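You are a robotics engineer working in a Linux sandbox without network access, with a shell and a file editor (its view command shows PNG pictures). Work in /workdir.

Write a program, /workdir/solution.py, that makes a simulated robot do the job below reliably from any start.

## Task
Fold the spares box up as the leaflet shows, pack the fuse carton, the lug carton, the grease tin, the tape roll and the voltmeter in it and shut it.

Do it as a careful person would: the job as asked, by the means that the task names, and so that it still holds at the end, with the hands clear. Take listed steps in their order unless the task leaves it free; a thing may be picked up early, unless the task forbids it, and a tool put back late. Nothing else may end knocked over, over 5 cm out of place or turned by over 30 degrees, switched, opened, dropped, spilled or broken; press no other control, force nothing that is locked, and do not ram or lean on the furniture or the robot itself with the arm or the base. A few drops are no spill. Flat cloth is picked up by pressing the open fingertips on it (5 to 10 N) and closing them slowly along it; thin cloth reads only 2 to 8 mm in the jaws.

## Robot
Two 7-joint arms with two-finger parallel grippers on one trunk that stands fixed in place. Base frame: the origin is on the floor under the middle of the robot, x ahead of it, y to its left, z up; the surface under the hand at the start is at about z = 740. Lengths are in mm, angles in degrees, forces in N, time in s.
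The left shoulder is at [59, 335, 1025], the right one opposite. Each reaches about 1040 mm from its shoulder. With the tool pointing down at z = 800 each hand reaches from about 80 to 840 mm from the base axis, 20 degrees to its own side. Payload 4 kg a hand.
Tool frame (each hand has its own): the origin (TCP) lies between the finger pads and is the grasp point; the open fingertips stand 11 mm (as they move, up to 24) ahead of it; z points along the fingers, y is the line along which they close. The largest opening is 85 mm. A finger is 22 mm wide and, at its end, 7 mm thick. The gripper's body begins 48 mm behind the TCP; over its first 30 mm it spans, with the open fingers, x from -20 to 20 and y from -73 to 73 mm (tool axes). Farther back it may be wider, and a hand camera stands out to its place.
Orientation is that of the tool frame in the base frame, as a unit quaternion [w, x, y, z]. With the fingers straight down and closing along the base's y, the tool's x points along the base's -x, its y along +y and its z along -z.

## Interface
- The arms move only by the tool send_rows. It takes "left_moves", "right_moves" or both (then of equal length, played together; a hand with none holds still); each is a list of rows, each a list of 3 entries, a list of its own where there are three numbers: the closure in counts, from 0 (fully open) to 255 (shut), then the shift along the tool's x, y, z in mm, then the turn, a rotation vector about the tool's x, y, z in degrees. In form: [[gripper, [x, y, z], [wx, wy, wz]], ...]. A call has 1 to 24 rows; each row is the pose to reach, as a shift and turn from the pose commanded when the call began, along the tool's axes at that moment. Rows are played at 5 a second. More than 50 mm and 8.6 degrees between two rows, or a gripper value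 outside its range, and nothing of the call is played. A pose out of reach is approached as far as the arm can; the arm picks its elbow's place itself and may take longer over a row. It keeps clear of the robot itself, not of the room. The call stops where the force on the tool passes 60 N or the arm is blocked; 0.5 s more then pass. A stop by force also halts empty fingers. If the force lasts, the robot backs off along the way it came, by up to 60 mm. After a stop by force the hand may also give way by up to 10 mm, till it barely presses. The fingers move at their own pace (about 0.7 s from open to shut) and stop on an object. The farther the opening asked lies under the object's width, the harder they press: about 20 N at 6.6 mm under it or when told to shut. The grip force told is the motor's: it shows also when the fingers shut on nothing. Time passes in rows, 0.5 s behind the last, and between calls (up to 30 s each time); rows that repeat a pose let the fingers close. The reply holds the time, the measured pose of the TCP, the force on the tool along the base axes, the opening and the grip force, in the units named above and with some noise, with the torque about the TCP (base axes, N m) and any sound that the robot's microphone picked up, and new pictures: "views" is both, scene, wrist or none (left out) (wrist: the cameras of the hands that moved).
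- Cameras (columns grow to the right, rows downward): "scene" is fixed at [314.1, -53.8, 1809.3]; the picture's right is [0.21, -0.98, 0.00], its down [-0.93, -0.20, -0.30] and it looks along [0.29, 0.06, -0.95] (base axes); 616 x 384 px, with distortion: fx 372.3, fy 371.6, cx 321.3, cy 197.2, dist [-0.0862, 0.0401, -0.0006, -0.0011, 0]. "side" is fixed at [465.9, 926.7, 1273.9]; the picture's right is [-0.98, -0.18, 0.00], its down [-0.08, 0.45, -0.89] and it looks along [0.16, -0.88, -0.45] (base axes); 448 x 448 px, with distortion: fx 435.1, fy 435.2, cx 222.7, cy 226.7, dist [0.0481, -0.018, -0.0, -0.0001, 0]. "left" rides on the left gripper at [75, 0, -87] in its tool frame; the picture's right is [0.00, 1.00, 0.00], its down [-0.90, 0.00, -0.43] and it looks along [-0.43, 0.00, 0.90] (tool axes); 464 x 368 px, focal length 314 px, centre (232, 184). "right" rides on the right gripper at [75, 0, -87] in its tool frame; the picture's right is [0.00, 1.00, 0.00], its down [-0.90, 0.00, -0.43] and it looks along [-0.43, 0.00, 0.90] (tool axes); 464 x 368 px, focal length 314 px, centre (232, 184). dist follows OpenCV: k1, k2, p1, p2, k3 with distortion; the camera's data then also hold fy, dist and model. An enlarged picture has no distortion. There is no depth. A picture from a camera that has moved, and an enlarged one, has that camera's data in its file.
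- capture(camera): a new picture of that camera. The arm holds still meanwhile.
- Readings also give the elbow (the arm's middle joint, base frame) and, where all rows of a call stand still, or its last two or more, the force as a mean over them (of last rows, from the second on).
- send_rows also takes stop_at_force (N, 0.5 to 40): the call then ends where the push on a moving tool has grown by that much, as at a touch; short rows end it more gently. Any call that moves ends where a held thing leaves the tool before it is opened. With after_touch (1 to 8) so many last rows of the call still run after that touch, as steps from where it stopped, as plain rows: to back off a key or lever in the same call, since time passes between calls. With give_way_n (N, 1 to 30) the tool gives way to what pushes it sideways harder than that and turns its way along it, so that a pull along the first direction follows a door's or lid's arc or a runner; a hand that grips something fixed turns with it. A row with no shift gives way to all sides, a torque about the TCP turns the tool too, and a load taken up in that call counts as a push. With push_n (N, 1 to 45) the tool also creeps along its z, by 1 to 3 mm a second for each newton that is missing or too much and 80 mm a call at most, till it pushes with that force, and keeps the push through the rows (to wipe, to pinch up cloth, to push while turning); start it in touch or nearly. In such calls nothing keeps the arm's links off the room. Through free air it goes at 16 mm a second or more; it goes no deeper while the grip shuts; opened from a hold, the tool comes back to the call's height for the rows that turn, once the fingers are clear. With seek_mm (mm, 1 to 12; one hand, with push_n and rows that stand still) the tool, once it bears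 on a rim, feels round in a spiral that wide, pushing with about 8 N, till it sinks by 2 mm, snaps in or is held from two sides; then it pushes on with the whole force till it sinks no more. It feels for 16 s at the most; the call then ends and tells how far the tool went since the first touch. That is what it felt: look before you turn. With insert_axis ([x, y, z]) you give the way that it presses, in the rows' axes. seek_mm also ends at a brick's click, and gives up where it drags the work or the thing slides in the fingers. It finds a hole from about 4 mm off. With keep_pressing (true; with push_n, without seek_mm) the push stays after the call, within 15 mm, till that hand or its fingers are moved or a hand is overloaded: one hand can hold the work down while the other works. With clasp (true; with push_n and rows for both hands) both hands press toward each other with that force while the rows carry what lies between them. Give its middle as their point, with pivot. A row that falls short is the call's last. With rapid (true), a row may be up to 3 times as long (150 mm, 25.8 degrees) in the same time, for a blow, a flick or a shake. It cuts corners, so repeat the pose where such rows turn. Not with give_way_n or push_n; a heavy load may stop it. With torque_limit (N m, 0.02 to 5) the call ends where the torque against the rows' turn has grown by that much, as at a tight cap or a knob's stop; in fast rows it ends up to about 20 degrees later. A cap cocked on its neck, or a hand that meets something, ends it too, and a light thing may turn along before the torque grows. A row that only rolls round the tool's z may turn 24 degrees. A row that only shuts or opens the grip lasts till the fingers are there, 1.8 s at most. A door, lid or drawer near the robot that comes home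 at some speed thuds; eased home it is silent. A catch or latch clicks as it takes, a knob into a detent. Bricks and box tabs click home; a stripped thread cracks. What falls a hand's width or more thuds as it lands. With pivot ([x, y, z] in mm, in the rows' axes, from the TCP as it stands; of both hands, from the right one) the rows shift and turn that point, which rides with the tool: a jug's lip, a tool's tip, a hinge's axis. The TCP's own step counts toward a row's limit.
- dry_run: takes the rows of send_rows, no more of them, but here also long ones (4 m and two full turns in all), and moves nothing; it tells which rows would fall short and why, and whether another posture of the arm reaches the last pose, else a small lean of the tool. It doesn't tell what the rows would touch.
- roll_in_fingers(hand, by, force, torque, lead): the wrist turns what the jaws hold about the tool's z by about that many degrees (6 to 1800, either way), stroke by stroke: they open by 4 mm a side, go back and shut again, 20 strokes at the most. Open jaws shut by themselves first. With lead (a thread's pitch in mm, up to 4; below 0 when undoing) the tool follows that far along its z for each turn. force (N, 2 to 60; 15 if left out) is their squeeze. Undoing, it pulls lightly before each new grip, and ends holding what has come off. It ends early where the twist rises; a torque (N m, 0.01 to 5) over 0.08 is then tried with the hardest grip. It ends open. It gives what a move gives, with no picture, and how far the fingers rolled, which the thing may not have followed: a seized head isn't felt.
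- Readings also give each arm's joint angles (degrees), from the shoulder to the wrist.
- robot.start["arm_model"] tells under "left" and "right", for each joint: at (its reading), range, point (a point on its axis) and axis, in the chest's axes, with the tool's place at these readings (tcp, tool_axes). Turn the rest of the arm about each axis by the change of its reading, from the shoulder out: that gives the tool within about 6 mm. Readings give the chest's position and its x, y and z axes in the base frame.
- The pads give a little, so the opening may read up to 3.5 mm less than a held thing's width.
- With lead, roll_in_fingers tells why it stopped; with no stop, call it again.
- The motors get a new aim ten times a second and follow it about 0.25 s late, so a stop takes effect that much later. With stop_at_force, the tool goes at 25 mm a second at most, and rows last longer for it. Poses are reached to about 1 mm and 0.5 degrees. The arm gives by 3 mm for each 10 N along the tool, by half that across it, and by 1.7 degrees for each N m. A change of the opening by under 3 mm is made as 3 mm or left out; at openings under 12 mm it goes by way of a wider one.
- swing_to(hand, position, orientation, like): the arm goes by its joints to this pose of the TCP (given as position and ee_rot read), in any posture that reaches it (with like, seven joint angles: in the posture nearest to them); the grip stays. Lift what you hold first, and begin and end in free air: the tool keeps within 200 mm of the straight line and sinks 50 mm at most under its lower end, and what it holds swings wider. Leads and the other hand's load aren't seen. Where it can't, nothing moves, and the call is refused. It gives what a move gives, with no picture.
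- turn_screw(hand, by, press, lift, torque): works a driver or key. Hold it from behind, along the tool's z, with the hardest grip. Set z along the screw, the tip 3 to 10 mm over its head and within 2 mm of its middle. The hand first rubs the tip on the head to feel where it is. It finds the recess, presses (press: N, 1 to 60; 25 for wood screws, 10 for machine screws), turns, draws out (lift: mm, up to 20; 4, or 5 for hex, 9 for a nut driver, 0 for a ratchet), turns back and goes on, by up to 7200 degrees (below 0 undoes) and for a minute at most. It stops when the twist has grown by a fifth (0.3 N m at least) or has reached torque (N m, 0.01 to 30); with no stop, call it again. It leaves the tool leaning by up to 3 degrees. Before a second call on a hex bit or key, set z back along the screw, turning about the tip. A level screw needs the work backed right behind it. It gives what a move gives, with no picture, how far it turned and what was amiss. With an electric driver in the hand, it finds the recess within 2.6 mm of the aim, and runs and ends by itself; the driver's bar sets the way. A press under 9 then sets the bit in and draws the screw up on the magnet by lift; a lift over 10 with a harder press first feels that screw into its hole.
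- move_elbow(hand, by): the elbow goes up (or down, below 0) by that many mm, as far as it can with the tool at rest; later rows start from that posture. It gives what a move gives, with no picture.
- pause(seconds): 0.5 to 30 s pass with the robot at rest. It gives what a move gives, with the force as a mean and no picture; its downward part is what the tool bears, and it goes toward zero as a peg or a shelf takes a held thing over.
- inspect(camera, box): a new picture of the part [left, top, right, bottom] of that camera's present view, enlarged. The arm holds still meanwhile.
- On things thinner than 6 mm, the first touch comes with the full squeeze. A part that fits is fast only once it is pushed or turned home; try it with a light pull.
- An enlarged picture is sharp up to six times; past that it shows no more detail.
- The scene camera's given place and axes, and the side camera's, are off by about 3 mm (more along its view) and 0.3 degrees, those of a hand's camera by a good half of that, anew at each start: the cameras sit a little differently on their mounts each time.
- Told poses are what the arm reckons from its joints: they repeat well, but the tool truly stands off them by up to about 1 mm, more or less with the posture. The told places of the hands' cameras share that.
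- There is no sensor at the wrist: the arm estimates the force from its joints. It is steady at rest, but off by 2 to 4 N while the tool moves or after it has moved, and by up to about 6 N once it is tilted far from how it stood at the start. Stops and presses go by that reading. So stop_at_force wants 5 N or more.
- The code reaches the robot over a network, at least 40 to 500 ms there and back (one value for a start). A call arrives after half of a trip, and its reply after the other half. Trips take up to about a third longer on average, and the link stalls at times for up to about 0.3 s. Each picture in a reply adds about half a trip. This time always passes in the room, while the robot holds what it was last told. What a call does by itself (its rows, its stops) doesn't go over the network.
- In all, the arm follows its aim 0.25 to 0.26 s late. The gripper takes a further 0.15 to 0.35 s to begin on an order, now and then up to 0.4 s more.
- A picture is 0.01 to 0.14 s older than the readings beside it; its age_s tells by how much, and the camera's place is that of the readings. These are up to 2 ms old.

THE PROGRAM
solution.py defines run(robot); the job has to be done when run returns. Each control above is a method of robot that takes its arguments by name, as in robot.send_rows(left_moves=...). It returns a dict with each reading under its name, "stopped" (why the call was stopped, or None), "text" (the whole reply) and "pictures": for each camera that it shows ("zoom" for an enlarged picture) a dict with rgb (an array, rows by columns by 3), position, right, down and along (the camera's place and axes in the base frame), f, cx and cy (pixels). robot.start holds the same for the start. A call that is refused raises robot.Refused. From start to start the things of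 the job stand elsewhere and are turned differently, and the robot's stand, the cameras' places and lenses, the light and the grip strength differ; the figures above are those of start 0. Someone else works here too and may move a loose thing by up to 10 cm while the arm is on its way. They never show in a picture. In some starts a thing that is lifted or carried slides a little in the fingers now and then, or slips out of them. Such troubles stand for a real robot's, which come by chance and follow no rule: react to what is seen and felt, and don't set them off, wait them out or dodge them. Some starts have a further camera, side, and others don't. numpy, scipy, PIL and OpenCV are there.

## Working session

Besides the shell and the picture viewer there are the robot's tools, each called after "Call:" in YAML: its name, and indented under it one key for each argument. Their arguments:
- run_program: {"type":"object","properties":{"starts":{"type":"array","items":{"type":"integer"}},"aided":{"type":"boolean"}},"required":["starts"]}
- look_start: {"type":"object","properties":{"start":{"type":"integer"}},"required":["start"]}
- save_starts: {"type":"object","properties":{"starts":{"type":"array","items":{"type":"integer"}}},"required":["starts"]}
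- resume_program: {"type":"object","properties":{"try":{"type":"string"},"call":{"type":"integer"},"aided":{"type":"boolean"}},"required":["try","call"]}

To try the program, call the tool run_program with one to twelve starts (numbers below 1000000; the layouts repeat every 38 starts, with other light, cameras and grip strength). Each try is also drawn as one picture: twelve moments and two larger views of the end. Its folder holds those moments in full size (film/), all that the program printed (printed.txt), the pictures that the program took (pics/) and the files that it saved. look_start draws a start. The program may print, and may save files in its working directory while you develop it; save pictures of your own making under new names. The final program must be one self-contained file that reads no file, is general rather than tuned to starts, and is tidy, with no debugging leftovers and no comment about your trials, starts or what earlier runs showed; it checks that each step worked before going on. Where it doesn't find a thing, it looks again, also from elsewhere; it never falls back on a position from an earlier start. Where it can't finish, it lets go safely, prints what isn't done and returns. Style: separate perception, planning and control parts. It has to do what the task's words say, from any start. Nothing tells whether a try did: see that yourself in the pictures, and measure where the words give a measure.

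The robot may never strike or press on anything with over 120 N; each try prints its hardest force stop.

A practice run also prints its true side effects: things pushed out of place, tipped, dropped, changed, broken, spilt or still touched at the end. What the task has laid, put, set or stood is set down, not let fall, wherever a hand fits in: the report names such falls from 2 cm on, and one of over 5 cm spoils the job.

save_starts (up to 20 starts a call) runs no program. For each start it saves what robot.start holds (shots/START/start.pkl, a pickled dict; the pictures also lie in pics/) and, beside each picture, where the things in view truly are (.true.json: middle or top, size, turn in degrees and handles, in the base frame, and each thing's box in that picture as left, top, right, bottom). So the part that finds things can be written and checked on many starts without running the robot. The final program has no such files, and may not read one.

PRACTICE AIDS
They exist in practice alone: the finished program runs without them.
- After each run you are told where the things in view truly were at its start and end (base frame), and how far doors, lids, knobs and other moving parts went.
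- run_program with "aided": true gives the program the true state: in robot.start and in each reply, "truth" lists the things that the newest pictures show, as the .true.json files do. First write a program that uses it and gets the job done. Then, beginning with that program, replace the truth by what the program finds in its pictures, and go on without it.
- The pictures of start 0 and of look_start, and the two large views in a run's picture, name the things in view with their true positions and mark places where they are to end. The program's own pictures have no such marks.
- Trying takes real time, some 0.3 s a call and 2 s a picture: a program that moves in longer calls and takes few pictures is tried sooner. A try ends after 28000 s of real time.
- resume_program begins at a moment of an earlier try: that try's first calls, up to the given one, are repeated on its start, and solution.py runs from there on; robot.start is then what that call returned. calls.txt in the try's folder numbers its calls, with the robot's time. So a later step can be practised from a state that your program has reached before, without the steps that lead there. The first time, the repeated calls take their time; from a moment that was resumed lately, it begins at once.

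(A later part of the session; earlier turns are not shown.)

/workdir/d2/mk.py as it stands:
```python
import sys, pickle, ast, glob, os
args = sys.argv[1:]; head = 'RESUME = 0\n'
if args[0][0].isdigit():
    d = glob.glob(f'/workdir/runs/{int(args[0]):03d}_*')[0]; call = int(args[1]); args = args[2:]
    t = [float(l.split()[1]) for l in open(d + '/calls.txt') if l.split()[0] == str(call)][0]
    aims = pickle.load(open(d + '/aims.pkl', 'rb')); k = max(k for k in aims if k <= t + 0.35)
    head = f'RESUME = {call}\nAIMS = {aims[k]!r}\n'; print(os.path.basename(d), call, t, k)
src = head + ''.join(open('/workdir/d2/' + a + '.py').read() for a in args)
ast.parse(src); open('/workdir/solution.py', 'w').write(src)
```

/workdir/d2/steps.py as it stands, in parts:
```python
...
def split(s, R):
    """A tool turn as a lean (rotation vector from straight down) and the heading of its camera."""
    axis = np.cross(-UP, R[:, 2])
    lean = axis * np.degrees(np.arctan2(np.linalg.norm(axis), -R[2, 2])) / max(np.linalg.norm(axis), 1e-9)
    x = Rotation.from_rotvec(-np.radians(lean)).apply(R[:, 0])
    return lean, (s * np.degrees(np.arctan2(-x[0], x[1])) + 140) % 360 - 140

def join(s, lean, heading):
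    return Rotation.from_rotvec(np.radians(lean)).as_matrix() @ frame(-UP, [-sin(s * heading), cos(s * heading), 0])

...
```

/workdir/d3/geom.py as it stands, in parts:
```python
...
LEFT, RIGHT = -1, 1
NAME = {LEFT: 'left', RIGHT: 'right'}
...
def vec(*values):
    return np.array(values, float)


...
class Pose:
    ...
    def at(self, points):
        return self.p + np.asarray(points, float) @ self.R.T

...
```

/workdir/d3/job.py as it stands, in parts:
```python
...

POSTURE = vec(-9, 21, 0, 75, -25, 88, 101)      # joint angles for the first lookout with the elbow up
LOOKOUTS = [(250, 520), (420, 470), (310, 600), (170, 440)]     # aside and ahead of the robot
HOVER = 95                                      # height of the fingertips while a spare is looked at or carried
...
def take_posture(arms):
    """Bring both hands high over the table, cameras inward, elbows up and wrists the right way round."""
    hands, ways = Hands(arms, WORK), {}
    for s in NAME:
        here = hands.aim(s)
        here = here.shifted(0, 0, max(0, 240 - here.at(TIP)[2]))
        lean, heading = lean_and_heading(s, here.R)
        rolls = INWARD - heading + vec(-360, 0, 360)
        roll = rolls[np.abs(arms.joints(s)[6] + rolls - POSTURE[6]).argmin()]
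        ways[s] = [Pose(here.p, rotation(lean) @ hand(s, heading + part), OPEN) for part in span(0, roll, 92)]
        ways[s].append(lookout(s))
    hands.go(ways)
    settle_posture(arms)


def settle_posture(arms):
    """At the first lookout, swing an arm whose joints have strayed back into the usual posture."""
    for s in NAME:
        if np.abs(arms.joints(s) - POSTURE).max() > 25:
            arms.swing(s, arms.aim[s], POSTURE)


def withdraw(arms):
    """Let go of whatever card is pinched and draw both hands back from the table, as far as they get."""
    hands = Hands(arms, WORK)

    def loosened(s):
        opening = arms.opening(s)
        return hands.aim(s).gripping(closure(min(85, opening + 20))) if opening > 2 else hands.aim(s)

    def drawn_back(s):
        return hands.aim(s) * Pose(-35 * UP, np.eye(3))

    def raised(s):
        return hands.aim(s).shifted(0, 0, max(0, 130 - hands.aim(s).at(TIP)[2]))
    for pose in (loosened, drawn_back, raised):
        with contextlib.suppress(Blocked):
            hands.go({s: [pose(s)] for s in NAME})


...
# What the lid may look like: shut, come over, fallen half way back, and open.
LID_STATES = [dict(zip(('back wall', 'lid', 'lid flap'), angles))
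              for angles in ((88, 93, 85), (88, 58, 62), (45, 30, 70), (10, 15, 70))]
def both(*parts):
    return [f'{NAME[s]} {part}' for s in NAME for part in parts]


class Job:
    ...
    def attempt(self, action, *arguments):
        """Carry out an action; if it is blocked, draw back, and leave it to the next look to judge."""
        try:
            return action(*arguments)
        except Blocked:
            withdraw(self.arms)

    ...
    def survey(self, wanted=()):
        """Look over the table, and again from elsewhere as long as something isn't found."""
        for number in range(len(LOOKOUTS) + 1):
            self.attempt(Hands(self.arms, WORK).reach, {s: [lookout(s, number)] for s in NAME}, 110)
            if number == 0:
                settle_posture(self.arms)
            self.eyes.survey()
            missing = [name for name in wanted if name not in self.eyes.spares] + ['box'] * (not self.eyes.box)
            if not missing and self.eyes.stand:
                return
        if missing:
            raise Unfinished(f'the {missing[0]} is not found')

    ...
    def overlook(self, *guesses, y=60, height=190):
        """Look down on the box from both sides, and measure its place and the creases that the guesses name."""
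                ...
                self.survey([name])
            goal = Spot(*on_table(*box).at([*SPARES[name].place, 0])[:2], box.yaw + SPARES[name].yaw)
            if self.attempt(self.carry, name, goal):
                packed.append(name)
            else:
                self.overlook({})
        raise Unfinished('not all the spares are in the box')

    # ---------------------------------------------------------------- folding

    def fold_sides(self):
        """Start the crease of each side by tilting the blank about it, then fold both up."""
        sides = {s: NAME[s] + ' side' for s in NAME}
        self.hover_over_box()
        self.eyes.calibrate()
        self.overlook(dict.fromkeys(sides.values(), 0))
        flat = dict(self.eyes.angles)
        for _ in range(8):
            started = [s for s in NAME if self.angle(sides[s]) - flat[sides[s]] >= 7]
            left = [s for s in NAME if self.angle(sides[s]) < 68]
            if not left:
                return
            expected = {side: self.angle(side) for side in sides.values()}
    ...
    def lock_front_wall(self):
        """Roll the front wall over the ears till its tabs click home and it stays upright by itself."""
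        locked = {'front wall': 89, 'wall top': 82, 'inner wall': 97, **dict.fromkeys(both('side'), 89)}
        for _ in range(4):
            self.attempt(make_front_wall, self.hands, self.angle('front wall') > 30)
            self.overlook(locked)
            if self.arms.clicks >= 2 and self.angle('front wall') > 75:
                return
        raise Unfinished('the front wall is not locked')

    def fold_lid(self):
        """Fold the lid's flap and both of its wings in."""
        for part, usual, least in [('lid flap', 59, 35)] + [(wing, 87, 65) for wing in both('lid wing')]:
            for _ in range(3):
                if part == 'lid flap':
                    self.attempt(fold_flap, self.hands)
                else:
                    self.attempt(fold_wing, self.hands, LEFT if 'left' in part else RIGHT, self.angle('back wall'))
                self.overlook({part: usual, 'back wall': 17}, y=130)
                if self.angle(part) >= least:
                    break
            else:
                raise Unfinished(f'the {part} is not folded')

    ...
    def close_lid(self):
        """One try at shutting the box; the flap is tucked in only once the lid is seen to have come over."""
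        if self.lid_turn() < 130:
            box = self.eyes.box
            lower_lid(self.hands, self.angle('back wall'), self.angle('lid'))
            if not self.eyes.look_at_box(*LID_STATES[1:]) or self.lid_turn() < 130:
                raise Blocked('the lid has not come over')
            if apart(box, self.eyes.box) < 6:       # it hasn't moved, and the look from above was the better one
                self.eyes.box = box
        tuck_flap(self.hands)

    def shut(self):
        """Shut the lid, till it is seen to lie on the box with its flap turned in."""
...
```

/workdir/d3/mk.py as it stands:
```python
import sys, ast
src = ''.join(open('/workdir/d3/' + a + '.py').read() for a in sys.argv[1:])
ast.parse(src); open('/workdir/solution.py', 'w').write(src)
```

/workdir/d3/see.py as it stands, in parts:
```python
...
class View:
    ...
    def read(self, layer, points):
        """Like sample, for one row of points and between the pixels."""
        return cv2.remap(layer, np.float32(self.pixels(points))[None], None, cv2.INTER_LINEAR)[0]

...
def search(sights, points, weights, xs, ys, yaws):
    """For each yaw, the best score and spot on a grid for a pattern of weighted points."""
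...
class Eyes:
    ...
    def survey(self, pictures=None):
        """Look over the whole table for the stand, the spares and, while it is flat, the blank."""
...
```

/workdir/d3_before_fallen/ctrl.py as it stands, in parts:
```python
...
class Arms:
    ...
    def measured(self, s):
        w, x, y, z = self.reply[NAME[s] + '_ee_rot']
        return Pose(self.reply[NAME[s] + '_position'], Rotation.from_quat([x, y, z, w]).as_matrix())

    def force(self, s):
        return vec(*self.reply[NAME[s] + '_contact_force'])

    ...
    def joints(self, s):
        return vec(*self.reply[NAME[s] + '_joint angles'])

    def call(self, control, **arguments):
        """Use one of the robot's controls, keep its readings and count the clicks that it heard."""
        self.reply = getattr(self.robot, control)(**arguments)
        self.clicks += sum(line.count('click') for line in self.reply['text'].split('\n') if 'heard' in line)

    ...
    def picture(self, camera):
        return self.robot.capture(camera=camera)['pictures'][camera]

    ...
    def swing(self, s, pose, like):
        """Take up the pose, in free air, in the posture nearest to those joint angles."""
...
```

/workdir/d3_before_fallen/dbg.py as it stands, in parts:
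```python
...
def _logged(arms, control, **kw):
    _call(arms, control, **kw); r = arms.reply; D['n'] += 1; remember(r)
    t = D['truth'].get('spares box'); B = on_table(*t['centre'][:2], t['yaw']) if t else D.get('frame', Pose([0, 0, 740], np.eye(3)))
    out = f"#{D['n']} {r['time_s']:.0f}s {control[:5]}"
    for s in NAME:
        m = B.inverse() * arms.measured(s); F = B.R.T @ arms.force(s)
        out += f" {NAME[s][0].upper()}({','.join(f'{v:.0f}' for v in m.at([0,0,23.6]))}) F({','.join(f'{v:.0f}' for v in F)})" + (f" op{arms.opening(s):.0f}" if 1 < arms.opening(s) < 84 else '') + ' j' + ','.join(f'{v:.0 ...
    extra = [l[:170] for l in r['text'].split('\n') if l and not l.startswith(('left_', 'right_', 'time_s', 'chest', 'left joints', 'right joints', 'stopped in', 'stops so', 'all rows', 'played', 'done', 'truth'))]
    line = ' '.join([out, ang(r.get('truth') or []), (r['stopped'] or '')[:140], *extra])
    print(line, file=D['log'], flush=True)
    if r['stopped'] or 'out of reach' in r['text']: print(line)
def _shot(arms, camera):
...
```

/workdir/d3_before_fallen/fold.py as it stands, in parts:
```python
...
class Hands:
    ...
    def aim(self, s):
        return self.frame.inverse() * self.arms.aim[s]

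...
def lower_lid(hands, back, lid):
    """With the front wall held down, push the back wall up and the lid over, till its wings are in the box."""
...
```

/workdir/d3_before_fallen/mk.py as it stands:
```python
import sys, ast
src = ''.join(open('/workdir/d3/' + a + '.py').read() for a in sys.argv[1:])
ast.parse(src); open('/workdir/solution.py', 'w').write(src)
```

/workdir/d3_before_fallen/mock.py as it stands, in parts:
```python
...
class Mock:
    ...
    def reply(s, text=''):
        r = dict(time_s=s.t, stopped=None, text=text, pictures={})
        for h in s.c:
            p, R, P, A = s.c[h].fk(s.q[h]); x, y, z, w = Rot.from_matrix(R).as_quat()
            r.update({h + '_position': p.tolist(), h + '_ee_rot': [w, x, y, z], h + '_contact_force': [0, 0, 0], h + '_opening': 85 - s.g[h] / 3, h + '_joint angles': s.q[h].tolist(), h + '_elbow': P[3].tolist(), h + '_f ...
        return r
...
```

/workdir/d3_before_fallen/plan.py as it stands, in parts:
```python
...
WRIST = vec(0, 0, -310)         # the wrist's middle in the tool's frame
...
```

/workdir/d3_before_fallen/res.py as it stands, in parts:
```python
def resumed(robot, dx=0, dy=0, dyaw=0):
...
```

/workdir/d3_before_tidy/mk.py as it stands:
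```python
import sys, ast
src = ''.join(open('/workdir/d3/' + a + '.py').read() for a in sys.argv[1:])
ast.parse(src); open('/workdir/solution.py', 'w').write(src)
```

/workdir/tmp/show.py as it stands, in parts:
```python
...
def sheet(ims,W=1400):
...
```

```bash
cd /workdir; cat > d3/r1.py <<'EOF'

def run(robot):
    job = resumed(robot)
    A = job.arms; h = job.hands
    def show(tag):
        print(tag, A.reply['left_elbow'], A.joints(LEFT), 'wrist', A.measured(LEFT).at(WRIST), A.force(LEFT), [l for l in A.reply['text'].split('\n') if 'leant' in l or 'reach' in l])
    def pics(tag):
        for c in ('scene', 'side'):
            try: cv2.imwrite(f'{c}_{tag}.png', A.picture(c)['rgb'][:, :, ::-1])
            except robot.Refused: pass
    show('start'); pics('a')
    A.call('move_elbow', hand='left', by=60); show('up'); print(A.reply['text']); pics('b')
EOF
python d3/mk.py geom model see poses plan ctrl fold job dbg dbg2 res r1
```

```text
(no output)
```

Call:
resume_program:
  try: "054_start76"
  call: 215
  aided: true

```text
start 76: the program ran to its end; ended at 425 s after 8 calls; force stops 0; side effects: spares front is still touched; spares roll is still touched; picture: runs/059_start76/film.png
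truly, at the start (base frame, mm): spares box middle [515.0, -73.0, 741.0], turned -80.0 degrees; fuse carton middle [511.0, 184.0, 749.0], turned 29.0 degrees; spares box inside top [517.0, -72.0, 743.0], turned -80.0 degrees; lug carton middle [663.0, 295.0, 750.0], turned 3.0 degrees; grease tin middle [597.0, 187.0, 749.0], turned 16.0 degrees; tape roll middle [417.0, -280.0, 749.0], turned 30.0 degrees; voltmeter middle [690.0, -243.0, 750.0], turned 143.0 degrees; spares box right front ear middle [438.0, -212.0, 741.0], turned to -0.0 degrees (shut 90.0, open 0.0); spares box right side middle [536.0, -195.0, 741.0], turned to 0.0 degrees (shut 90.0, open 0.0); spares box right back ear middle [631.0, -178.0, 741.0], turned to 0.0 degrees (shut 90.0, open 0.0); spares box front wall middle [420.0, -89.0, 741.0], turned to -0.0 degrees (shut 90.0, open 0.0); spares box left side middle [494.0, 50.0, 741.0], turned to 0.0 degrees (shut 90.0, open 0.0); spares box wall top middle [394.0, -93.0, 741.0], turned to -0.0 degrees (shut 90.0, open 0.0); spares box left front ear middle [396.0, 33.0, 741.0], turned to -0.0 degrees (shut 90.0, open 0.0); spares box inner wall middle [369.0, -98.0, 741.0], turned to -0.0 degrees (shut 90.0, open 0.0); spares box left back ear middle [589.0, 66.0, 741.0], turned to 0.0 degrees (shut 90.0, open 0.0)
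truly, at the end (base frame, mm): spares box middle [496.0, -81.0, 741.0], turned -88.0 degrees; fuse carton middle [464.0, -127.0, 752.0], turned 91.0 degrees; spares box inside top [498.0, -81.0, 743.0], turned -88.0 degrees; lug carton middle [461.0, -38.0, 753.0], turned 91.0 degrees; grease tin middle [523.0, -19.0, 752.0], turned 53.0 degrees; tape roll middle [526.0, -76.0, 752.0], turned 78.0 degrees; voltmeter middle [526.0, -139.0, 753.0], turned -179.0 degrees; spares box wall top middle [426.0, -83.0, 787.0], turned to 84.2 degrees (shut 90.0, open 0.0); spares box front wall middle [422.0, -83.0, 764.0], turned to 90.5 degrees (shut 90.0, open 0.0); spares box inner wall middle [430.0, -83.0, 765.0], turned to 94.8 degrees (shut 90.0, open 0.0); spares box right lid wing middle [681.0, -174.0, 790.0], turned to 86.3 degrees (shut 90.0, open 0.0); spares box lid middle [680.0, -76.0, 773.0], turned to 0.2 degrees (shut 90.0, open 0.0); spares box lid flap middle [751.0, -74.0, 809.0], turned to 58.5 degrees (shut 90.0, open 0.0); spares box right side middle [499.0, -183.0, 764.0], turned to 89.0 degrees (shut 90.0, open 0.0); spares box left side middle [494.0, 21.0, 764.0], turned to 89.7 degrees (shut 90.0, open 0.0); spares box right back ear middle [571.0, -156.0, 764.0], turned to 86.0 degrees (shut 90.0, open 0.0)
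truly, parts that move: spares box right front ear turns from 90 (shut) to 0 (open) degrees: -0 at the start, -0 to 90 on the way, 90 at the end; spares box right side turns from 90 (shut) to 0 (open) degrees: 0 at the start, 0 to 89 on the way, 89 at the end; spares box right back ear turns from 90 (shut) to 0 (open) degrees: 0 at the start, 0 to 86 on the way, 86 at the end; spares box front wall turns from 90 (shut) to 0 (open) degrees: -0 at the start, -0 to 90.6 on the way, 90.5 at the end; spares box left side turns from 90 (shut) to 0 (open) degrees: 0 at the start, 0 to 89.7 on the way, 89.7 at the end; spares box wall top turns from 90 (shut) to 0 (open) degrees: -0 at the start, -0 to 84.2 on the way, 84.2 at the end; spares box left front ear turns from 90 (shut) to 0 (open) degrees: -0 at the start, -0 to 90 on the way, 90 at the end; spares box inner wall turns from 90 (shut) to 0 (open) degrees: -0 at the start, -0 to 94.8 on the way, 94.8 at the end
start [41.1, 3.9, 1290.8] [ 94.5  50.3  38.9 106.4  24.3  18.1 -94.8] wrist [ 217.8  -93.5 1050.7] [-6.7  6.6 27.2] ['the left forearm leant on something, up to 10 N']
#6 424s move_ L(10,-71,50) F(-6,-6,25) j18,57,28,-123 R(80,226,11) F(-2,1,2) j-78,32,69,86 wt=84 fw=90 iw=95 rlw=86 lf=58 rs=89 ls=90 rbe=86 B496,-81,741/-88/0  left hand out of reach, approached as far as the arm can: row 1 the left forearm leant on something, up to 9 N
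up [110.0, 30.0, 1316.0] [  81.6   45.9   18.1  105.5   57.3   28.2 -122.7] wrist [ 216.6  -95.6 1049.6] [-6.2  5.5 25.3] ['left hand out of reach, approached as far as the arm can: row 1', 'the left forearm leant on something, up to 9 N']
time_s: 424.3
left_position: [410.8, -93.5, 808.0]
left_ee_rot: [0.0, 0.943, 0.01, 0.332]
left_contact_force: [-6.2, 5.5, 25.3]
left_wrist_torque: [0.07, -0.18, -0.1]
left_opening: 0.0
left_finger_force: 32.4
left_joint angles: [81.6, 45.9, 18.1, 105.5, 57.3, 28.2, -122.7]
left_elbow: [110.0, 30.0, 1316.0]
left hand out of reach, approached as far as the arm can: row 1
right_position: [725.1, -171.2, 766.7]
right_ee_rot: [-0.299, 0.636, 0.646, 0.296]
right_contact_force: [1.2, 2.2, 2.0]
right_wrist_torque: [-0.23, -0.02, 0.19]
right_opening: 0.0
right_finger_force: 34.0
right_joint angles: [-24.7, 92.2, -77.9, 45.2, 32.4, 68.8, 85.5]
right_elbow: [438.1, -514.9, 1015.0]
the left forearm leant on something, up to 9 N
chest position: [-0.5, 0.3, 1025.0]
chest axes: [[1.0, 0.0, 0.0005], [0.0, 1.0, -0.0002], [-0.0005, 0.0002, 1.0]]
```

```bash
cd /workdir; ls runs/059_start76; python - <<'EOF'
import cv2,glob,sys
sys.path.insert(0,'tmp'); from show import sheet
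ims=[cv2.imread(f) for f in sorted(glob.glob('runs/059_start76/s*_?.png'))]
cv2.imwrite('tmp/a.png',sheet(ims))
EOF
```

```text
calls.txt
film
film.png
log.txt
pics
printed.txt
scene_a.png
scene_b.png
side_a.png
side_b.png
solution.py
```

View /workdir/tmp/a.png

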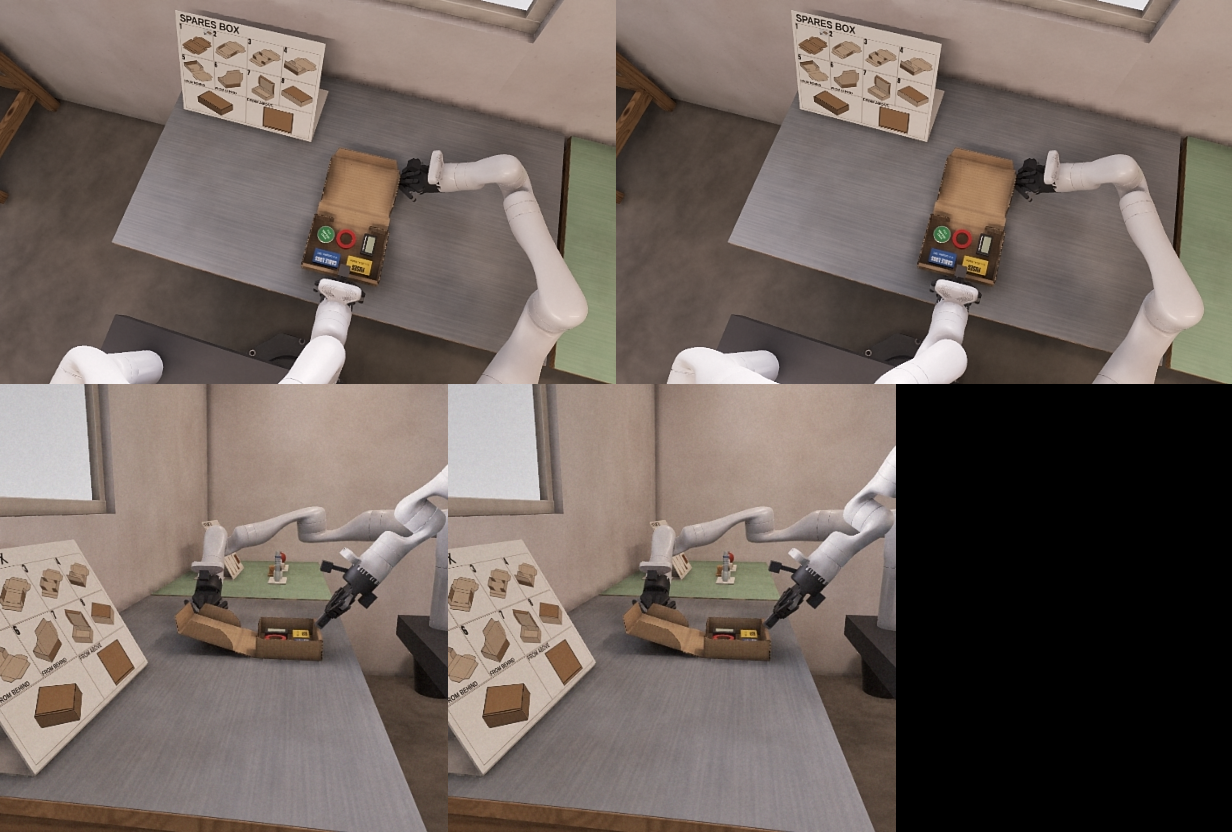

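```bash
cd /workdir; cat > tmp/post.py <<'EOF'
import sys,glob,re,collections,numpy as np
pat=re.compile(r'#\d+ \d+s \S+ L\(([^)]*)\) F\([^)]*\)(?: op\d+)? j([-0-9,]*) R\(([^)]*)\) F\([^)]*\)(?: op\d+)? j([-0-9,]*)')
S=collections.defaultdict(list); B=collections.defaultdict(list)
for d in sorted(sum((glob.glob(f'runs/{r}_start*') for r in sys.argv[1:]),[])):
    step='begin'; last=None; cnt=collections.Counter()
    for l in open(d+'/log.txt'):
        if l.startswith('> '):
            step=l.split()[1]; cnt[step]+=1
            if step in('fold_side','fold_wing','fold_ear'): step+=str(cnt[step])
            if step=='plan_grasp': step='pack' if cnt['fold_flap'] else 'park'
            if last is not None: B[step].append(last)
        m=pat.match(l)
        if m:
            last=[float(v) for v in (m[2]+','+m[4]).split(',')]; S[step].append(last)
for k in S:
    a=np.array(S[k]); b=np.array(B[k]) if B[k] else a[:1]
    f=lambda a,i:f'{a[:,i].min():4.0f}..{a[:,i].max():<4.0f}'
    print(f'{k:19s} before j3 L{f(b,0)} R{f(b,4)} | L j3 {f(a,0)} j5 {f(a,1)} j6 {f(a,2)} j7 {f(a,3)} | R j3 {f(a,4)} j5 {f(a,5)} j6 {f(a,6)} j7 {f(a,7)}')
EOF
python tmp/post.py 052 054
```

```text
begin               before j3 L   4..4    R  39..39   | L j3  -89..40   j5  -38..26   j6   84..94   j7   57..111  | R j3  -89..49   j5  -42..26   j6   86..97   j7   58..114 
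park                before j3 L -14..17   R -17..24   | L j3  -76..32   j5  -33..15   j6   18..90   j7  -59..122  | R j3  -55..61   j5  -54..12   j6   11..92   j7  -36..120 
slide_blank         before j3 L -14..25   R -14..23   | L j3  -32..28   j5  -51..25   j6   20..92   j7   60..114  | R j3  -20..29   j5  -50..10   j6   26..92   j7   38..122 
tilt_by_edge        before j3 L -20..10   R -20..16   | L j3  -35..10   j5  -78..-32  j6   19..62   j7   92..154  | R j3  -13..38   j5  -53..1    j6   10..73   j7   64..124 
tilt_by_side        before j3 L -20..10   R -13..21   | L j3  -40..24   j5  -74..-15  j6   38..56   j7   19..90   | R j3  -22..21   j5  -73..-36  j6   37..73   j7  110..160 
fold_side1          before j3 L -40..-32  R -13..21   | L j3   -1..24   j5  -76..-48  j6   38..46   j7    4..53   | R j3  -29..8    j5  -82..-55  j6   26..53   j7  139..156 
fold_side2          before j3 L  -0..12   R -29..8    | L j3  -47..-28  j5  -26..-15  j6    9..50   j7   81..100  | R j3  -44..31   j5  -69..-11  j6   40..63   j7   29..101 
fold_ear1           before j3 L -40..-28  R -44..-35  | L j3   19..31   j5  -32..-22  j6   31..55   j7  -28..-8   | R j3  -44..-40  j5  -23..-11  j6   15..25   j7   96..107 
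fold_ear2           before j3 L  21..30   R -44..-40  | L j3  -66..31   j5  -30..16   j6   43..71   j7  -25..64   | R j3  -44..-35  j5  -23..-11  j6   15..63   j7   92..107 
fold_ear3           before j3 L -66..-56  R -44..-35  | L j3  -51..-44  j5   15..24   j6   12..15   j7   53..60   | R j3   15..34   j5  -39..-21  j6   24..41   j7  -12..34  
fold_ear4           before j3 L -51..-44  R  18..33   | L j3  -66..-44  j5    7..24   j6   12..49   j7   53..64   | R j3  -68..36   j5  -36..14   j6   44..62   j7   -7..94  
roll_front_wall     before j3 L -66..-54  R -68..-52  | L j3  -16..-2   j5   -9..6    j6   73..85   j7  -33..-26  | R j3  -39..16   j5   15..73   j6   25..52   j7  -52..52  
squeeze_front_wall  before j3 L -16..-2   R -15..-4   | L j3  -16..-2   j5   -9..6    j6   73..85   j7  -33..-26  | R j3  -40..1    j5   25..41   j6   20..41   j7   -6..38  
press_tabs          before j3 L -16..-2   R -40..-32  | L j3  -73..-2   j5   -9..26   j6   44..85   j7  -33..60   | R j3  -72..-40  j5    9..30   j6   28..64   j7   31..78  
fold_flap           before j3 L -73..-59  R -72..-64  | L j3  -66..23   j5    3..100  j6   20..63   j7  -73..67   | R j3  -75..30   j5  -72..28   j6   31..88   j7  -90..75  
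fold_wing1          before j3 L -66..-48  R -75..-65  | L j3  -68..-25  j5    5..60   j6   -6..59   j7   19..68   | R j3  -77..-52  j5    6..44   j6   20..69   j7   47..86  
fold_wing2          before j3 L -68..-49  R -77..-57  | L j3  -68..-38  j5    4..36   j6   16..60   j7   45..68   | R j3  -74..-43  j5    7..72   j6    1..70   j7   26..87  
pack                before j3 L -76..58   R -78..34   | L j3  -83..58   j5  -52..61   j6    8..97   j7  -71..120  | R j3  -82..41   j5  -37..67   j6   12..97   j7  -38..120 
lower_lid           before j3 L -83..-38  R -82..-48  | L j3    9..40   j5   21..69   j6   13..45   j7 -134..-93  | R j3  -82..-44  j5   -9..36   j6   34..75   j7   60..110 
tuck_flap           before j3 L   9..37   R -79..-51  | L j3  -93..-21  j5   14..84   j6   42..91   j7  -31..58   | R j3  -93..10   j5  -40..39   j6   34..81   j7  -24..110 
withdraw            before j3 L -10..-1   R  -0..1    | L j3  -66..-1   j5  -24..16   j6   48..93   j7  -31..100  | R j3  -44..1    j5  -25..41   j6   38..93   j7   -6..100 
```

```bash
cd /workdir; python - <<'EOF'
p='d3/job.py'; s=open(p).read()
s=s.replace('''POSTURE = vec(-9, 21, 0, 75, -25, 88, 101)      # joint angles for the first lookout with the elbow up
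''','''ELBOW_UP = vec(-9, 21, 0, 75, -25, 88, 101)     # joint angles for the first lookout
ELBOW_OUT = vec(-40, 62, -79, 87, 31, 54, 52)   # and for the pose over the box
''')
s=s.replace("rolls - POSTURE[6]","rolls - ELBOW_UP[6]")
old=s[s.index('def settle_posture'):s.index('def withdraw')]
s=s.replace(old,'''def settle_posture(arms, posture, leeway):
    """Swing an arm whose joints have strayed from a posture back into it; its hand stays where it is."""
    for s in NAME:
        if np.abs(arms.joints(s) - posture).max() > leeway:
            arms.swing(s, arms.aim[s], posture)


''')
s=s.replace("    settle_posture(arms)\n","    settle_posture(arms, ELBOW_UP, 25)\n")
s=s.replace("settle_posture(self.arms)\n","settle_posture(self.arms, ELBOW_UP, 25)\n")
s=s.replace('''    # ---------------------------------------------------------------- folding

''','''    # ---------------------------------------------------------------- folding

    def spread_elbows(self, leeway):
        """A hand that leans toward the robot draws its elbow over the robot's middle, unless that starts far out."""
        settle_posture(self.arms, ELBOW_OUT, leeway)

''')
s=s.replace('''            self.attempt(make_front_wall,''','''            self.spread_elbows(40)
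            self.attempt(make_front_wall,''')
s=s.replace('''                    self.attempt(fold_flap, self.hands)
''','''                    self.spread_elbows(40)
                    self.attempt(fold_flap, self.hands)
''')
s=s.replace('''            box = self.eyes.box
            lower_lid(''','''            box = self.eyes.box
            self.spread_elbows(8)
            lower_lid(''')
open(p,'w').write(s)
p='d3/dbg.py'; s=open(p).read()
s=s.replace("""for v in arms.joints(s)[[2, 4, 5, 6]])
""","""for v in arms.joints(s)[[2, 4, 5, 6]]) + ' E' + ','.join(f'{v:.0f}' for v in r[NAME[s] + '_elbow'])
""")
s=s.replace("if r['stopped'] or 'out of reach' in r['text']: print(line)","if r['stopped'] or 'out of reach' in r['text'] or 'leant' in r['text']: print(line)")
open(p,'w').write(s)
p='tmp/post.py'; s=open(p).read()
s=s.replace(r"j([-0-9,]*) R\(([^)]*)\) F\([^)]*\)(?: op\d+)? j([-0-9,]*)')", r"j([-0-9,]*) E([-0-9,]*) R\([^)]*\) F\([^)]*\)(?: op\d+)? j([-0-9,]*) E([-0-9,]*)')")
s=s.replace("last=[float(v) for v in (m[2]+','+m[4]).split(',')];","last=[float(v) for v in ','.join([m[2],m[4],m[3],m[5]]).split(',')];")
s=s.replace("j7 {f(a,7)}')","j7 {f(a,7)} | mast L{np.hypot(a[:,8],a[:,9]).min():.0f} R{np.hypot(a[:,11],a[:,12]).min():.0f} low L{a[:,10].min():.0f} R{a[:,13].min():.0f}')")
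open(p,'w').write(s)
p='tmp/sm.py'; s=open(p).read()
s=s.rstrip()[:-1]+", 'LEANT'*any('leant' in l for l in L), 'REACH'*any('out of reach' in l for l in L), 'SLIP'*any('left the tool' in l and not re.search(r' op[0-9] ',l) for l in L))\n"
open(p,'w').write(s)
EOF
cat > d3/r1.py <<'EOF'

def run(robot):
    job = resumed(robot)
    e = job.eyes
    e.angles = {'front wall': 89, 'wall top': 85, 'inner wall': 95, 'back wall': 16, 'lid flap': 58, **dict.fromkeys(both('side', 'front ear', 'back ear', 'lid wing'), 88)}
    job.shut()
    print(''.join(re.sub(r' [a-z]+=[-0-9]+', '', l)[:150] + '\n' for l in open('log.txt').read().split('\n')))
EOF
python d3/mk.py geom model see poses plan ctrl fold job dbg dbg2 res r1; python tmp/sm.py 054 | head -3; grep -h "^#\|^>" runs/05[24]*/log.txt | sed -E 's/^#[0-9]+ [0-9]+s [a-z_]+ +//' | grep -o "the [a-z ]* \(leant\|met\|hit\|touch\|bump\)[a-z ]*" | sort | uniq -c
```

```text
054_start76 {'parking': 1, 'plan_grasp': 6, 'slide_blank': 1} drift 1.5 F29 ['click, click']  LEANT  
054_start77 {'slide_blank': 1, 'plan_grasp': 6} drift 1.1 F32 ['click, click']  LEANT  
054_start78 {'parking': 3, 'plan_grasp': 6, 'slide_blank': 1, 'withdraw': 1} drift 1.4 F30 ['click, click']    SLIP
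      7 the left forearm leant on something
```

Call:
resume_program:
  try: "054_start76"
  call: 214
  aided: true

```text
start 76: the program ran to its end; ended at 458 s after 21 calls; force stops 0; side effects: none; picture: runs/060_start76/film.png
truly, at the start (base frame, mm): spares box middle [515.0, -73.0, 741.0], turned -80.0 degrees; fuse carton middle [511.0, 184.0, 749.0], turned 29.0 degrees; spares box inside top [517.0, -72.0, 743.0], turned -80.0 degrees; lug carton middle [663.0, 295.0, 750.0], turned 3.0 degrees; grease tin middle [597.0, 187.0, 749.0], turned 16.0 degrees; tape roll middle [417.0, -280.0, 749.0], turned 30.0 degrees; voltmeter middle [690.0, -243.0, 750.0], turned 143.0 degrees; spares box right front ear middle [438.0, -212.0, 741.0], turned to -0.0 degrees (shut 90.0, open 0.0); spares box right side middle [536.0, -195.0, 741.0], turned to 0.0 degrees (shut 90.0, open 0.0); spares box right back ear middle [631.0, -178.0, 741.0], turned to 0.0 degrees (shut 90.0, open 0.0); spares box front wall middle [420.0, -89.0, 741.0], turned to -0.0 degrees (shut 90.0, open 0.0); spares box left side middle [494.0, 50.0, 741.0], turned to 0.0 degrees (shut 90.0, open 0.0); spares box wall top middle [394.0, -93.0, 741.0], turned to -0.0 degrees (shut 90.0, open 0.0); spares box left front ear middle [396.0, 33.0, 741.0], turned to -0.0 degrees (shut 90.0, open 0.0); spares box inner wall middle [369.0, -98.0, 741.0], turned to -0.0 degrees (shut 90.0, open 0.0); spares box left back ear middle [589.0, 66.0, 741.0], turned to 0.0 degrees (shut 90.0, open 0.0)
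truly, at the end (base frame, mm): spares box middle [492.0, -81.0, 741.0], turned -89.0 degrees; fuse carton middle [459.0, -126.0, 752.0], turned 90.0 degrees; spares box inside top [494.0, -81.0, 743.0], turned -89.0 degrees; tape roll middle [522.0, -76.0, 752.0], turned 77.0 degrees; voltmeter middle [521.0, -139.0, 753.0], turned 180.0 degrees; spares box right back ear middle [564.0, -156.0, 764.0], turned to 89.5 degrees (shut 90.0, open 0.0); spares box left lid wing middle [495.0, 16.0, 766.0], turned to 93.0 degrees (shut 90.0, open 0.0); spares box right lid wing middle [497.0, -178.0, 766.0], turned to 87.6 degrees (shut 90.0, open 0.0); spares box left side middle [491.0, 21.0, 764.0], turned to 89.6 degrees (shut 90.0, open 0.0); spares box right side middle [493.0, -182.0, 764.0], turned to 89.5 degrees (shut 90.0, open 0.0); spares box lid middle [498.0, -81.0, 783.0], turned to 94.0 degrees (shut 90.0, open 0.0); spares box back wall middle [567.0, -80.0, 764.0], turned to 88.7 degrees (shut 90.0, open 0.0); spares box left front ear middle [420.0, -8.0, 764.0], turned to 89.6 degrees (shut 90.0, open 0.0); spares box right front ear middle [422.0, -154.0, 764.0], turned to 89.6 degrees (shut 90.0, open 0.0); spares box wall top middle [421.0, -81.0, 787.0], turned to 84.1 degrees (shut 90.0, open 0.0); spares box inner wall middle [425.0, -81.0, 765.0], turned to 95.0 degrees (shut 90.0, open 0.0)
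truly, parts that move: spares box right front ear turns from 90 (shut) to 0 (open) degrees: -0 at the start, -0 to 90 on the way, 89.6 at the end; spares box right side turns from 90 (shut) to 0 (open) degrees: 0 at the start, 0 to 89.5 on the way, 89.5 at the end; spares box right back ear turns from 90 (shut) to 0 (open) degrees: 0 at the start, 0 to 90 on the way, 89.5 at the end; spares box front wall turns from 90 (shut) to 0 (open) degrees: -0 at the start, -0 to 90.5 on the way, 89.4 at the end; spares box left side turns from 90 (shut) to 0 (open) degrees: 0 at the start, 0 to 89.7 on the way, 89.6 at the end; spares box wall top turns from 90 (shut) to 0 (open) degrees: -0 at the start, -0 to 84.2 on the way, 84.1 at the end; spares box left front ear turns from 90 (shut) to 0 (open) degrees: -0 at the start, -0 to 90 on the way, 89.6 at the end; spares box inner wall turns from 90 (shut) to 0 (open) degrees: -0 at the start, -0 to 95 on the way, 95 at the end
#4 419s swing L(-100,60,189) F(2,0,-3) j-75,30,49,46 E381,482,1250 R(100,59,190) F(-0,2,1) j-82,30,62,60 E326,-591,1221 B496,-81,741/-89/0 
#5 420s swing L(-100,60,189) F(2,0,-3) j-75,30,49,46 E381,481,1251 R(100,59,190) F(-1,2,2) j-82,31,62,60 E327,-593,1217 B496,-81,741/-89/0 
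> lower_lid 16 0
#6 425s send_ L(9,-70,51) F(-6,-4,27) j18,58,29,-123 E112,32,1317 R(80,226,11) F(-0,2,2) j-80,34,70,85 E438,-515,1010 B496,-81,741/-88/0 
#7 428s send_ L(10,-70,50) F(-6,-4,25) j17,58,29,-123 E112,31,1317 R(77,86,137) F(0,4,0) j-82,31,55,68 E353,-615,1123 B496,-81,741/-88/0 
#8 431s send_ L(10,-71,50) F(-5,-5,24) j17,58,29,-123 E112,31,1316 R(76,2,105) F(-1,2,4) j-79,35,44,64 E313,-651,1124 B496,-81,741/-88/0 
#9 432s send_ L(8,-135,119) F(-2,1,-1) j12,50,41,-117 E86,86,1367 R(76,3,105) F(0,2,4) j-79,35,44,64 E313,-651,1124 B496,-81,741/-88/0 
look1 #11 432s/51 look_at_box B(496,-85,-89)e(0,-4,-1) True q14/90/56/58 [1.3]
> tuck_flap
#12 438s send_ L(-0,-58,93) F(0,0,0) op39 j-56,62,66,-8 E365,204,1286 R(76,4,105) F(1,1,3) j-79,35,44,64 E313,-651,1124 B496,-81,741/-89/0 
#13 439s send_ L(0,-58,93) F(-0,-0,0) op39 j-56,62,66,-8 E365,204,1286 R(76,75,125) F(-0,-0,3) j-81,32,54,68 E348,-622,1119 B496,-81,741/-89/0 
#14 442s send_ L(-0,-57,93) F(-1,-0,-0) op39 j-56,62,66,-8 E365,204,1286 R(-1,87,19) F(0,3,1) j-39,13,38,-21 E408,-396,1252 B496,-81,741/-89/0 
#15 445s send_ L(1,-40,57) F(-2,-3,3) op39 j-45,78,60,-28 E340,158,1287 R(-1,87,20) F(0,6,2) j-39,13,38,-21 E408,-396,1252 B498,-81,741/-89/0 
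#16 448s send_ L(0,-55,35) F(-0,0,2) op76 j-57,54,67,5 E410,208,1224 R(-1,90,19) F(1,-0,2) j-39,13,38,-21 E408,-396,1252 B492,-81,741/-89/0 
#17 451s pause L(0,-55,35) F(-0,-0,2) op76 j-57,54,67,5 E410,208,1224 R(-1,90,19) F(1,-0,2) j-39,13,38,-21 E408,-396,1252 B492,-81,741/-89/0 
#18 454s send_ L(0,-85,224) F(1,-1,-2) op76 j-66,44,88,9 E355,227,1307 R(159,91,219) F(0,0,1) j-50,8,69,-10 E299,-484,1335 B492,-81,741/-89/0 
#19 457s send_ L(-100,64,225) F(2,0,-3) j-86,40,57,37 E389,496,1228 R(100,64,225) F(-1,1,0) j-93,38,70,52 E335,-600,1195 B492,-81,741/-89/0 
  drift 0.2 0.3
look2 #21 457s/113 look_at_box B(492,-80,-90)e(0,1,-1) True q60/89/94/86 [1.4]
```

```bash
cd /workdir; grep -B1 "> roll_front_wall\|> fold_flap" runs/054_start79/log.txt | cut -c1-150; cat > d3/r1.py <<'EOF'

def run(robot):
    job = resumed(robot)
    e = job.eyes
    e.angles = {**dict.fromkeys(both('side', 'front ear', 'back ear'), 86)}
    job.survey(); job.overlook({})
    job.lock_front_wall()
    job.survey(); job.overlook({})
    job.fold_lid()
EOF
python d3/mk.py geom model see poses plan ctrl fold job dbg dbg2 res r1
```

```text
look21 #112 242s/426 look_at_box B(486,-48,270)e(1,1,0) True q71 rs=78/78 rfe=86/88 rbe=88/86 clicks=0 [0.4]
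> roll_front_wall
--
look22 #127 288s/506 look_at_box B(487,-48,269)e(0,2,0) True q75 fw=88/89 wt=82/88 iw=97/91 ls=89/90 rs=89/89 clicks=2 [0.4]
> fold_flap
```

Call:
resume_program:
  try: "054_start79"
  call: 112
  aided: true

```text
start 79: the program ran to its end; ended at 414 s after 70 calls; force stops 0; side effects: none; picture: runs/061_start79/film.png
truly, at the start (base frame, mm): spares box middle [580.0, -12.0, 741.0], turned -140.0 degrees; fuse carton middle [349.0, 94.0, 749.0], turned 119.0 degrees; spares box inside top [581.0, -13.0, 743.0], turned -140.0 degrees; lug carton middle [385.0, 292.0, 750.0], turned -141.0 degrees; grease tin middle [289.0, 214.0, 749.0], turned 130.0 degrees; tape roll middle [378.0, -140.0, 749.0], turned 146.0 degrees; voltmeter middle [535.0, -296.0, 750.0], turned -69.0 degrees; spares box right back ear middle [547.0, -165.0, 741.0], turned to 0.0 degrees (shut 90.0, open 0.0); spares box right side middle [485.0, -92.0, 741.0], turned to 0.0 degrees (shut 90.0, open 0.0); spares box right lid wing middle [616.0, -232.0, 741.0], turned to 0.0 degrees (shut 90.0, open 0.0); spares box back wall middle [643.0, -86.0, 741.0], turned to -0.0 degrees (shut 90.0, open 0.0); spares box right front ear middle [422.0, -16.0, 741.0], turned to -0.0 degrees (shut 90.0, open 0.0); spares box lid middle [701.0, -156.0, 741.0], turned to 0.0 degrees (shut 90.0, open 0.0); spares box front wall middle [518.0, 62.0, 741.0], turned to -0.0 degrees (shut 90.0, open 0.0); spares box inner wall middle [485.0, 101.0, 741.0], turned to 0.0 degrees (shut 90.0, open 0.0); spares box lid flap middle [757.0, -223.0, 741.0], turned to 0.0 degrees (shut 90.0, open 0.0)
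truly, at the end (base frame, mm): spares box middle [485.0, -49.0, 741.0], turned -88.0 degrees; fuse carton middle [290.0, 101.0, 749.0], turned 119.0 degrees; spares box inside top [487.0, -49.0, 743.0], turned -88.0 degrees; lug carton middle [385.0, 292.0, 750.0], turned -141.0 degrees; grease tin middle [289.0, 214.0, 749.0], turned 130.0 degrees; tape roll middle [297.0, -211.0, 749.0], turned 147.0 degrees; voltmeter middle [535.0, -296.0, 750.0], turned -69.0 degrees; spares box left lid wing middle [664.0, 52.0, 792.0], turned to 91.6 degrees (shut 90.0, open 0.0); spares box right lid wing middle [669.0, -142.0, 792.0], turned to 86.7 degrees (shut 90.0, open 0.0); spares box left back ear middle [555.0, 29.0, 764.0], turned to 87.5 degrees (shut 90.0, open 0.0); spares box right back ear middle [560.0, -123.0, 764.0], turned to 85.8 degrees (shut 90.0, open 0.0); spares box lid middle [669.0, -44.0, 774.0], turned to -0.2 degrees (shut 90.0, open 0.0); spares box lid flap middle [739.0, -42.0, 812.0], turned to 59.2 degrees (shut 90.0, open 0.0); spares box right side middle [488.0, -151.0, 764.0], turned to 89.2 degrees (shut 90.0, open 0.0); spares box left side middle [482.0, 53.0, 764.0], turned to 89.8 degrees (shut 90.0, open 0.0); spares box back wall middle [581.0, -46.0, 748.0], turned to 16.9 degrees (shut 90.0, open 0.0)
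truly, parts that move: spares box right back ear turns from 90 (shut) to 0 (open) degrees: 0 at the start, -32.2 to 150.4 on the way, 85.8 at the end; spares box right side turns from 90 (shut) to 0 (open) degrees: 0 at the start, -0.2 to 147.8 on the way, 89.2 at the end; spares box right lid wing turns from 90 (shut) to 0 (open) degrees: 0 at the start, 0 to 150.5 on the way, 86.7 at the end; spares box back wall turns from 90 (shut) to 0 (open) degrees: -0 at the start, -0.3 to 20.9 on the way, 16.9 at the end; spares box right front ear turns from 90 (shut) to 0 (open) degrees: -0 at the start, -32.3 to 152 on the way, 89.6 at the end; spares box lid turns from 90 (shut) to 0 (open) degrees: 0 at the start, -0.5 to 11.3 on the way, -0.2 at the end; spares box front wall turns from 90 (shut) to 0 (open) degrees: -0 at the start, -0 to 90.8 on the way, 89.3 at the end; spares box inner wall turns from 90 (shut) to 0 (open) degrees: 0 at the start, 0 to 109.9 on the way, 90.5 at the end
#23 300s send_ L(-102,33,9) F(0,-1,4) op3 j-32,19,75,-39 E429,253,1211 R(-63,-66,11) F(-0,0,-2) op21 j-46,50,28,11 E388,-308,1288 lfe=90 ls=90 lbe=88 iw=79 fw=88 wt=85 rfe=90 B487,-48,743/-91/1 stopped in row 15 (right hand): the held thing left the tool; the commanded pose is now the measured one
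```

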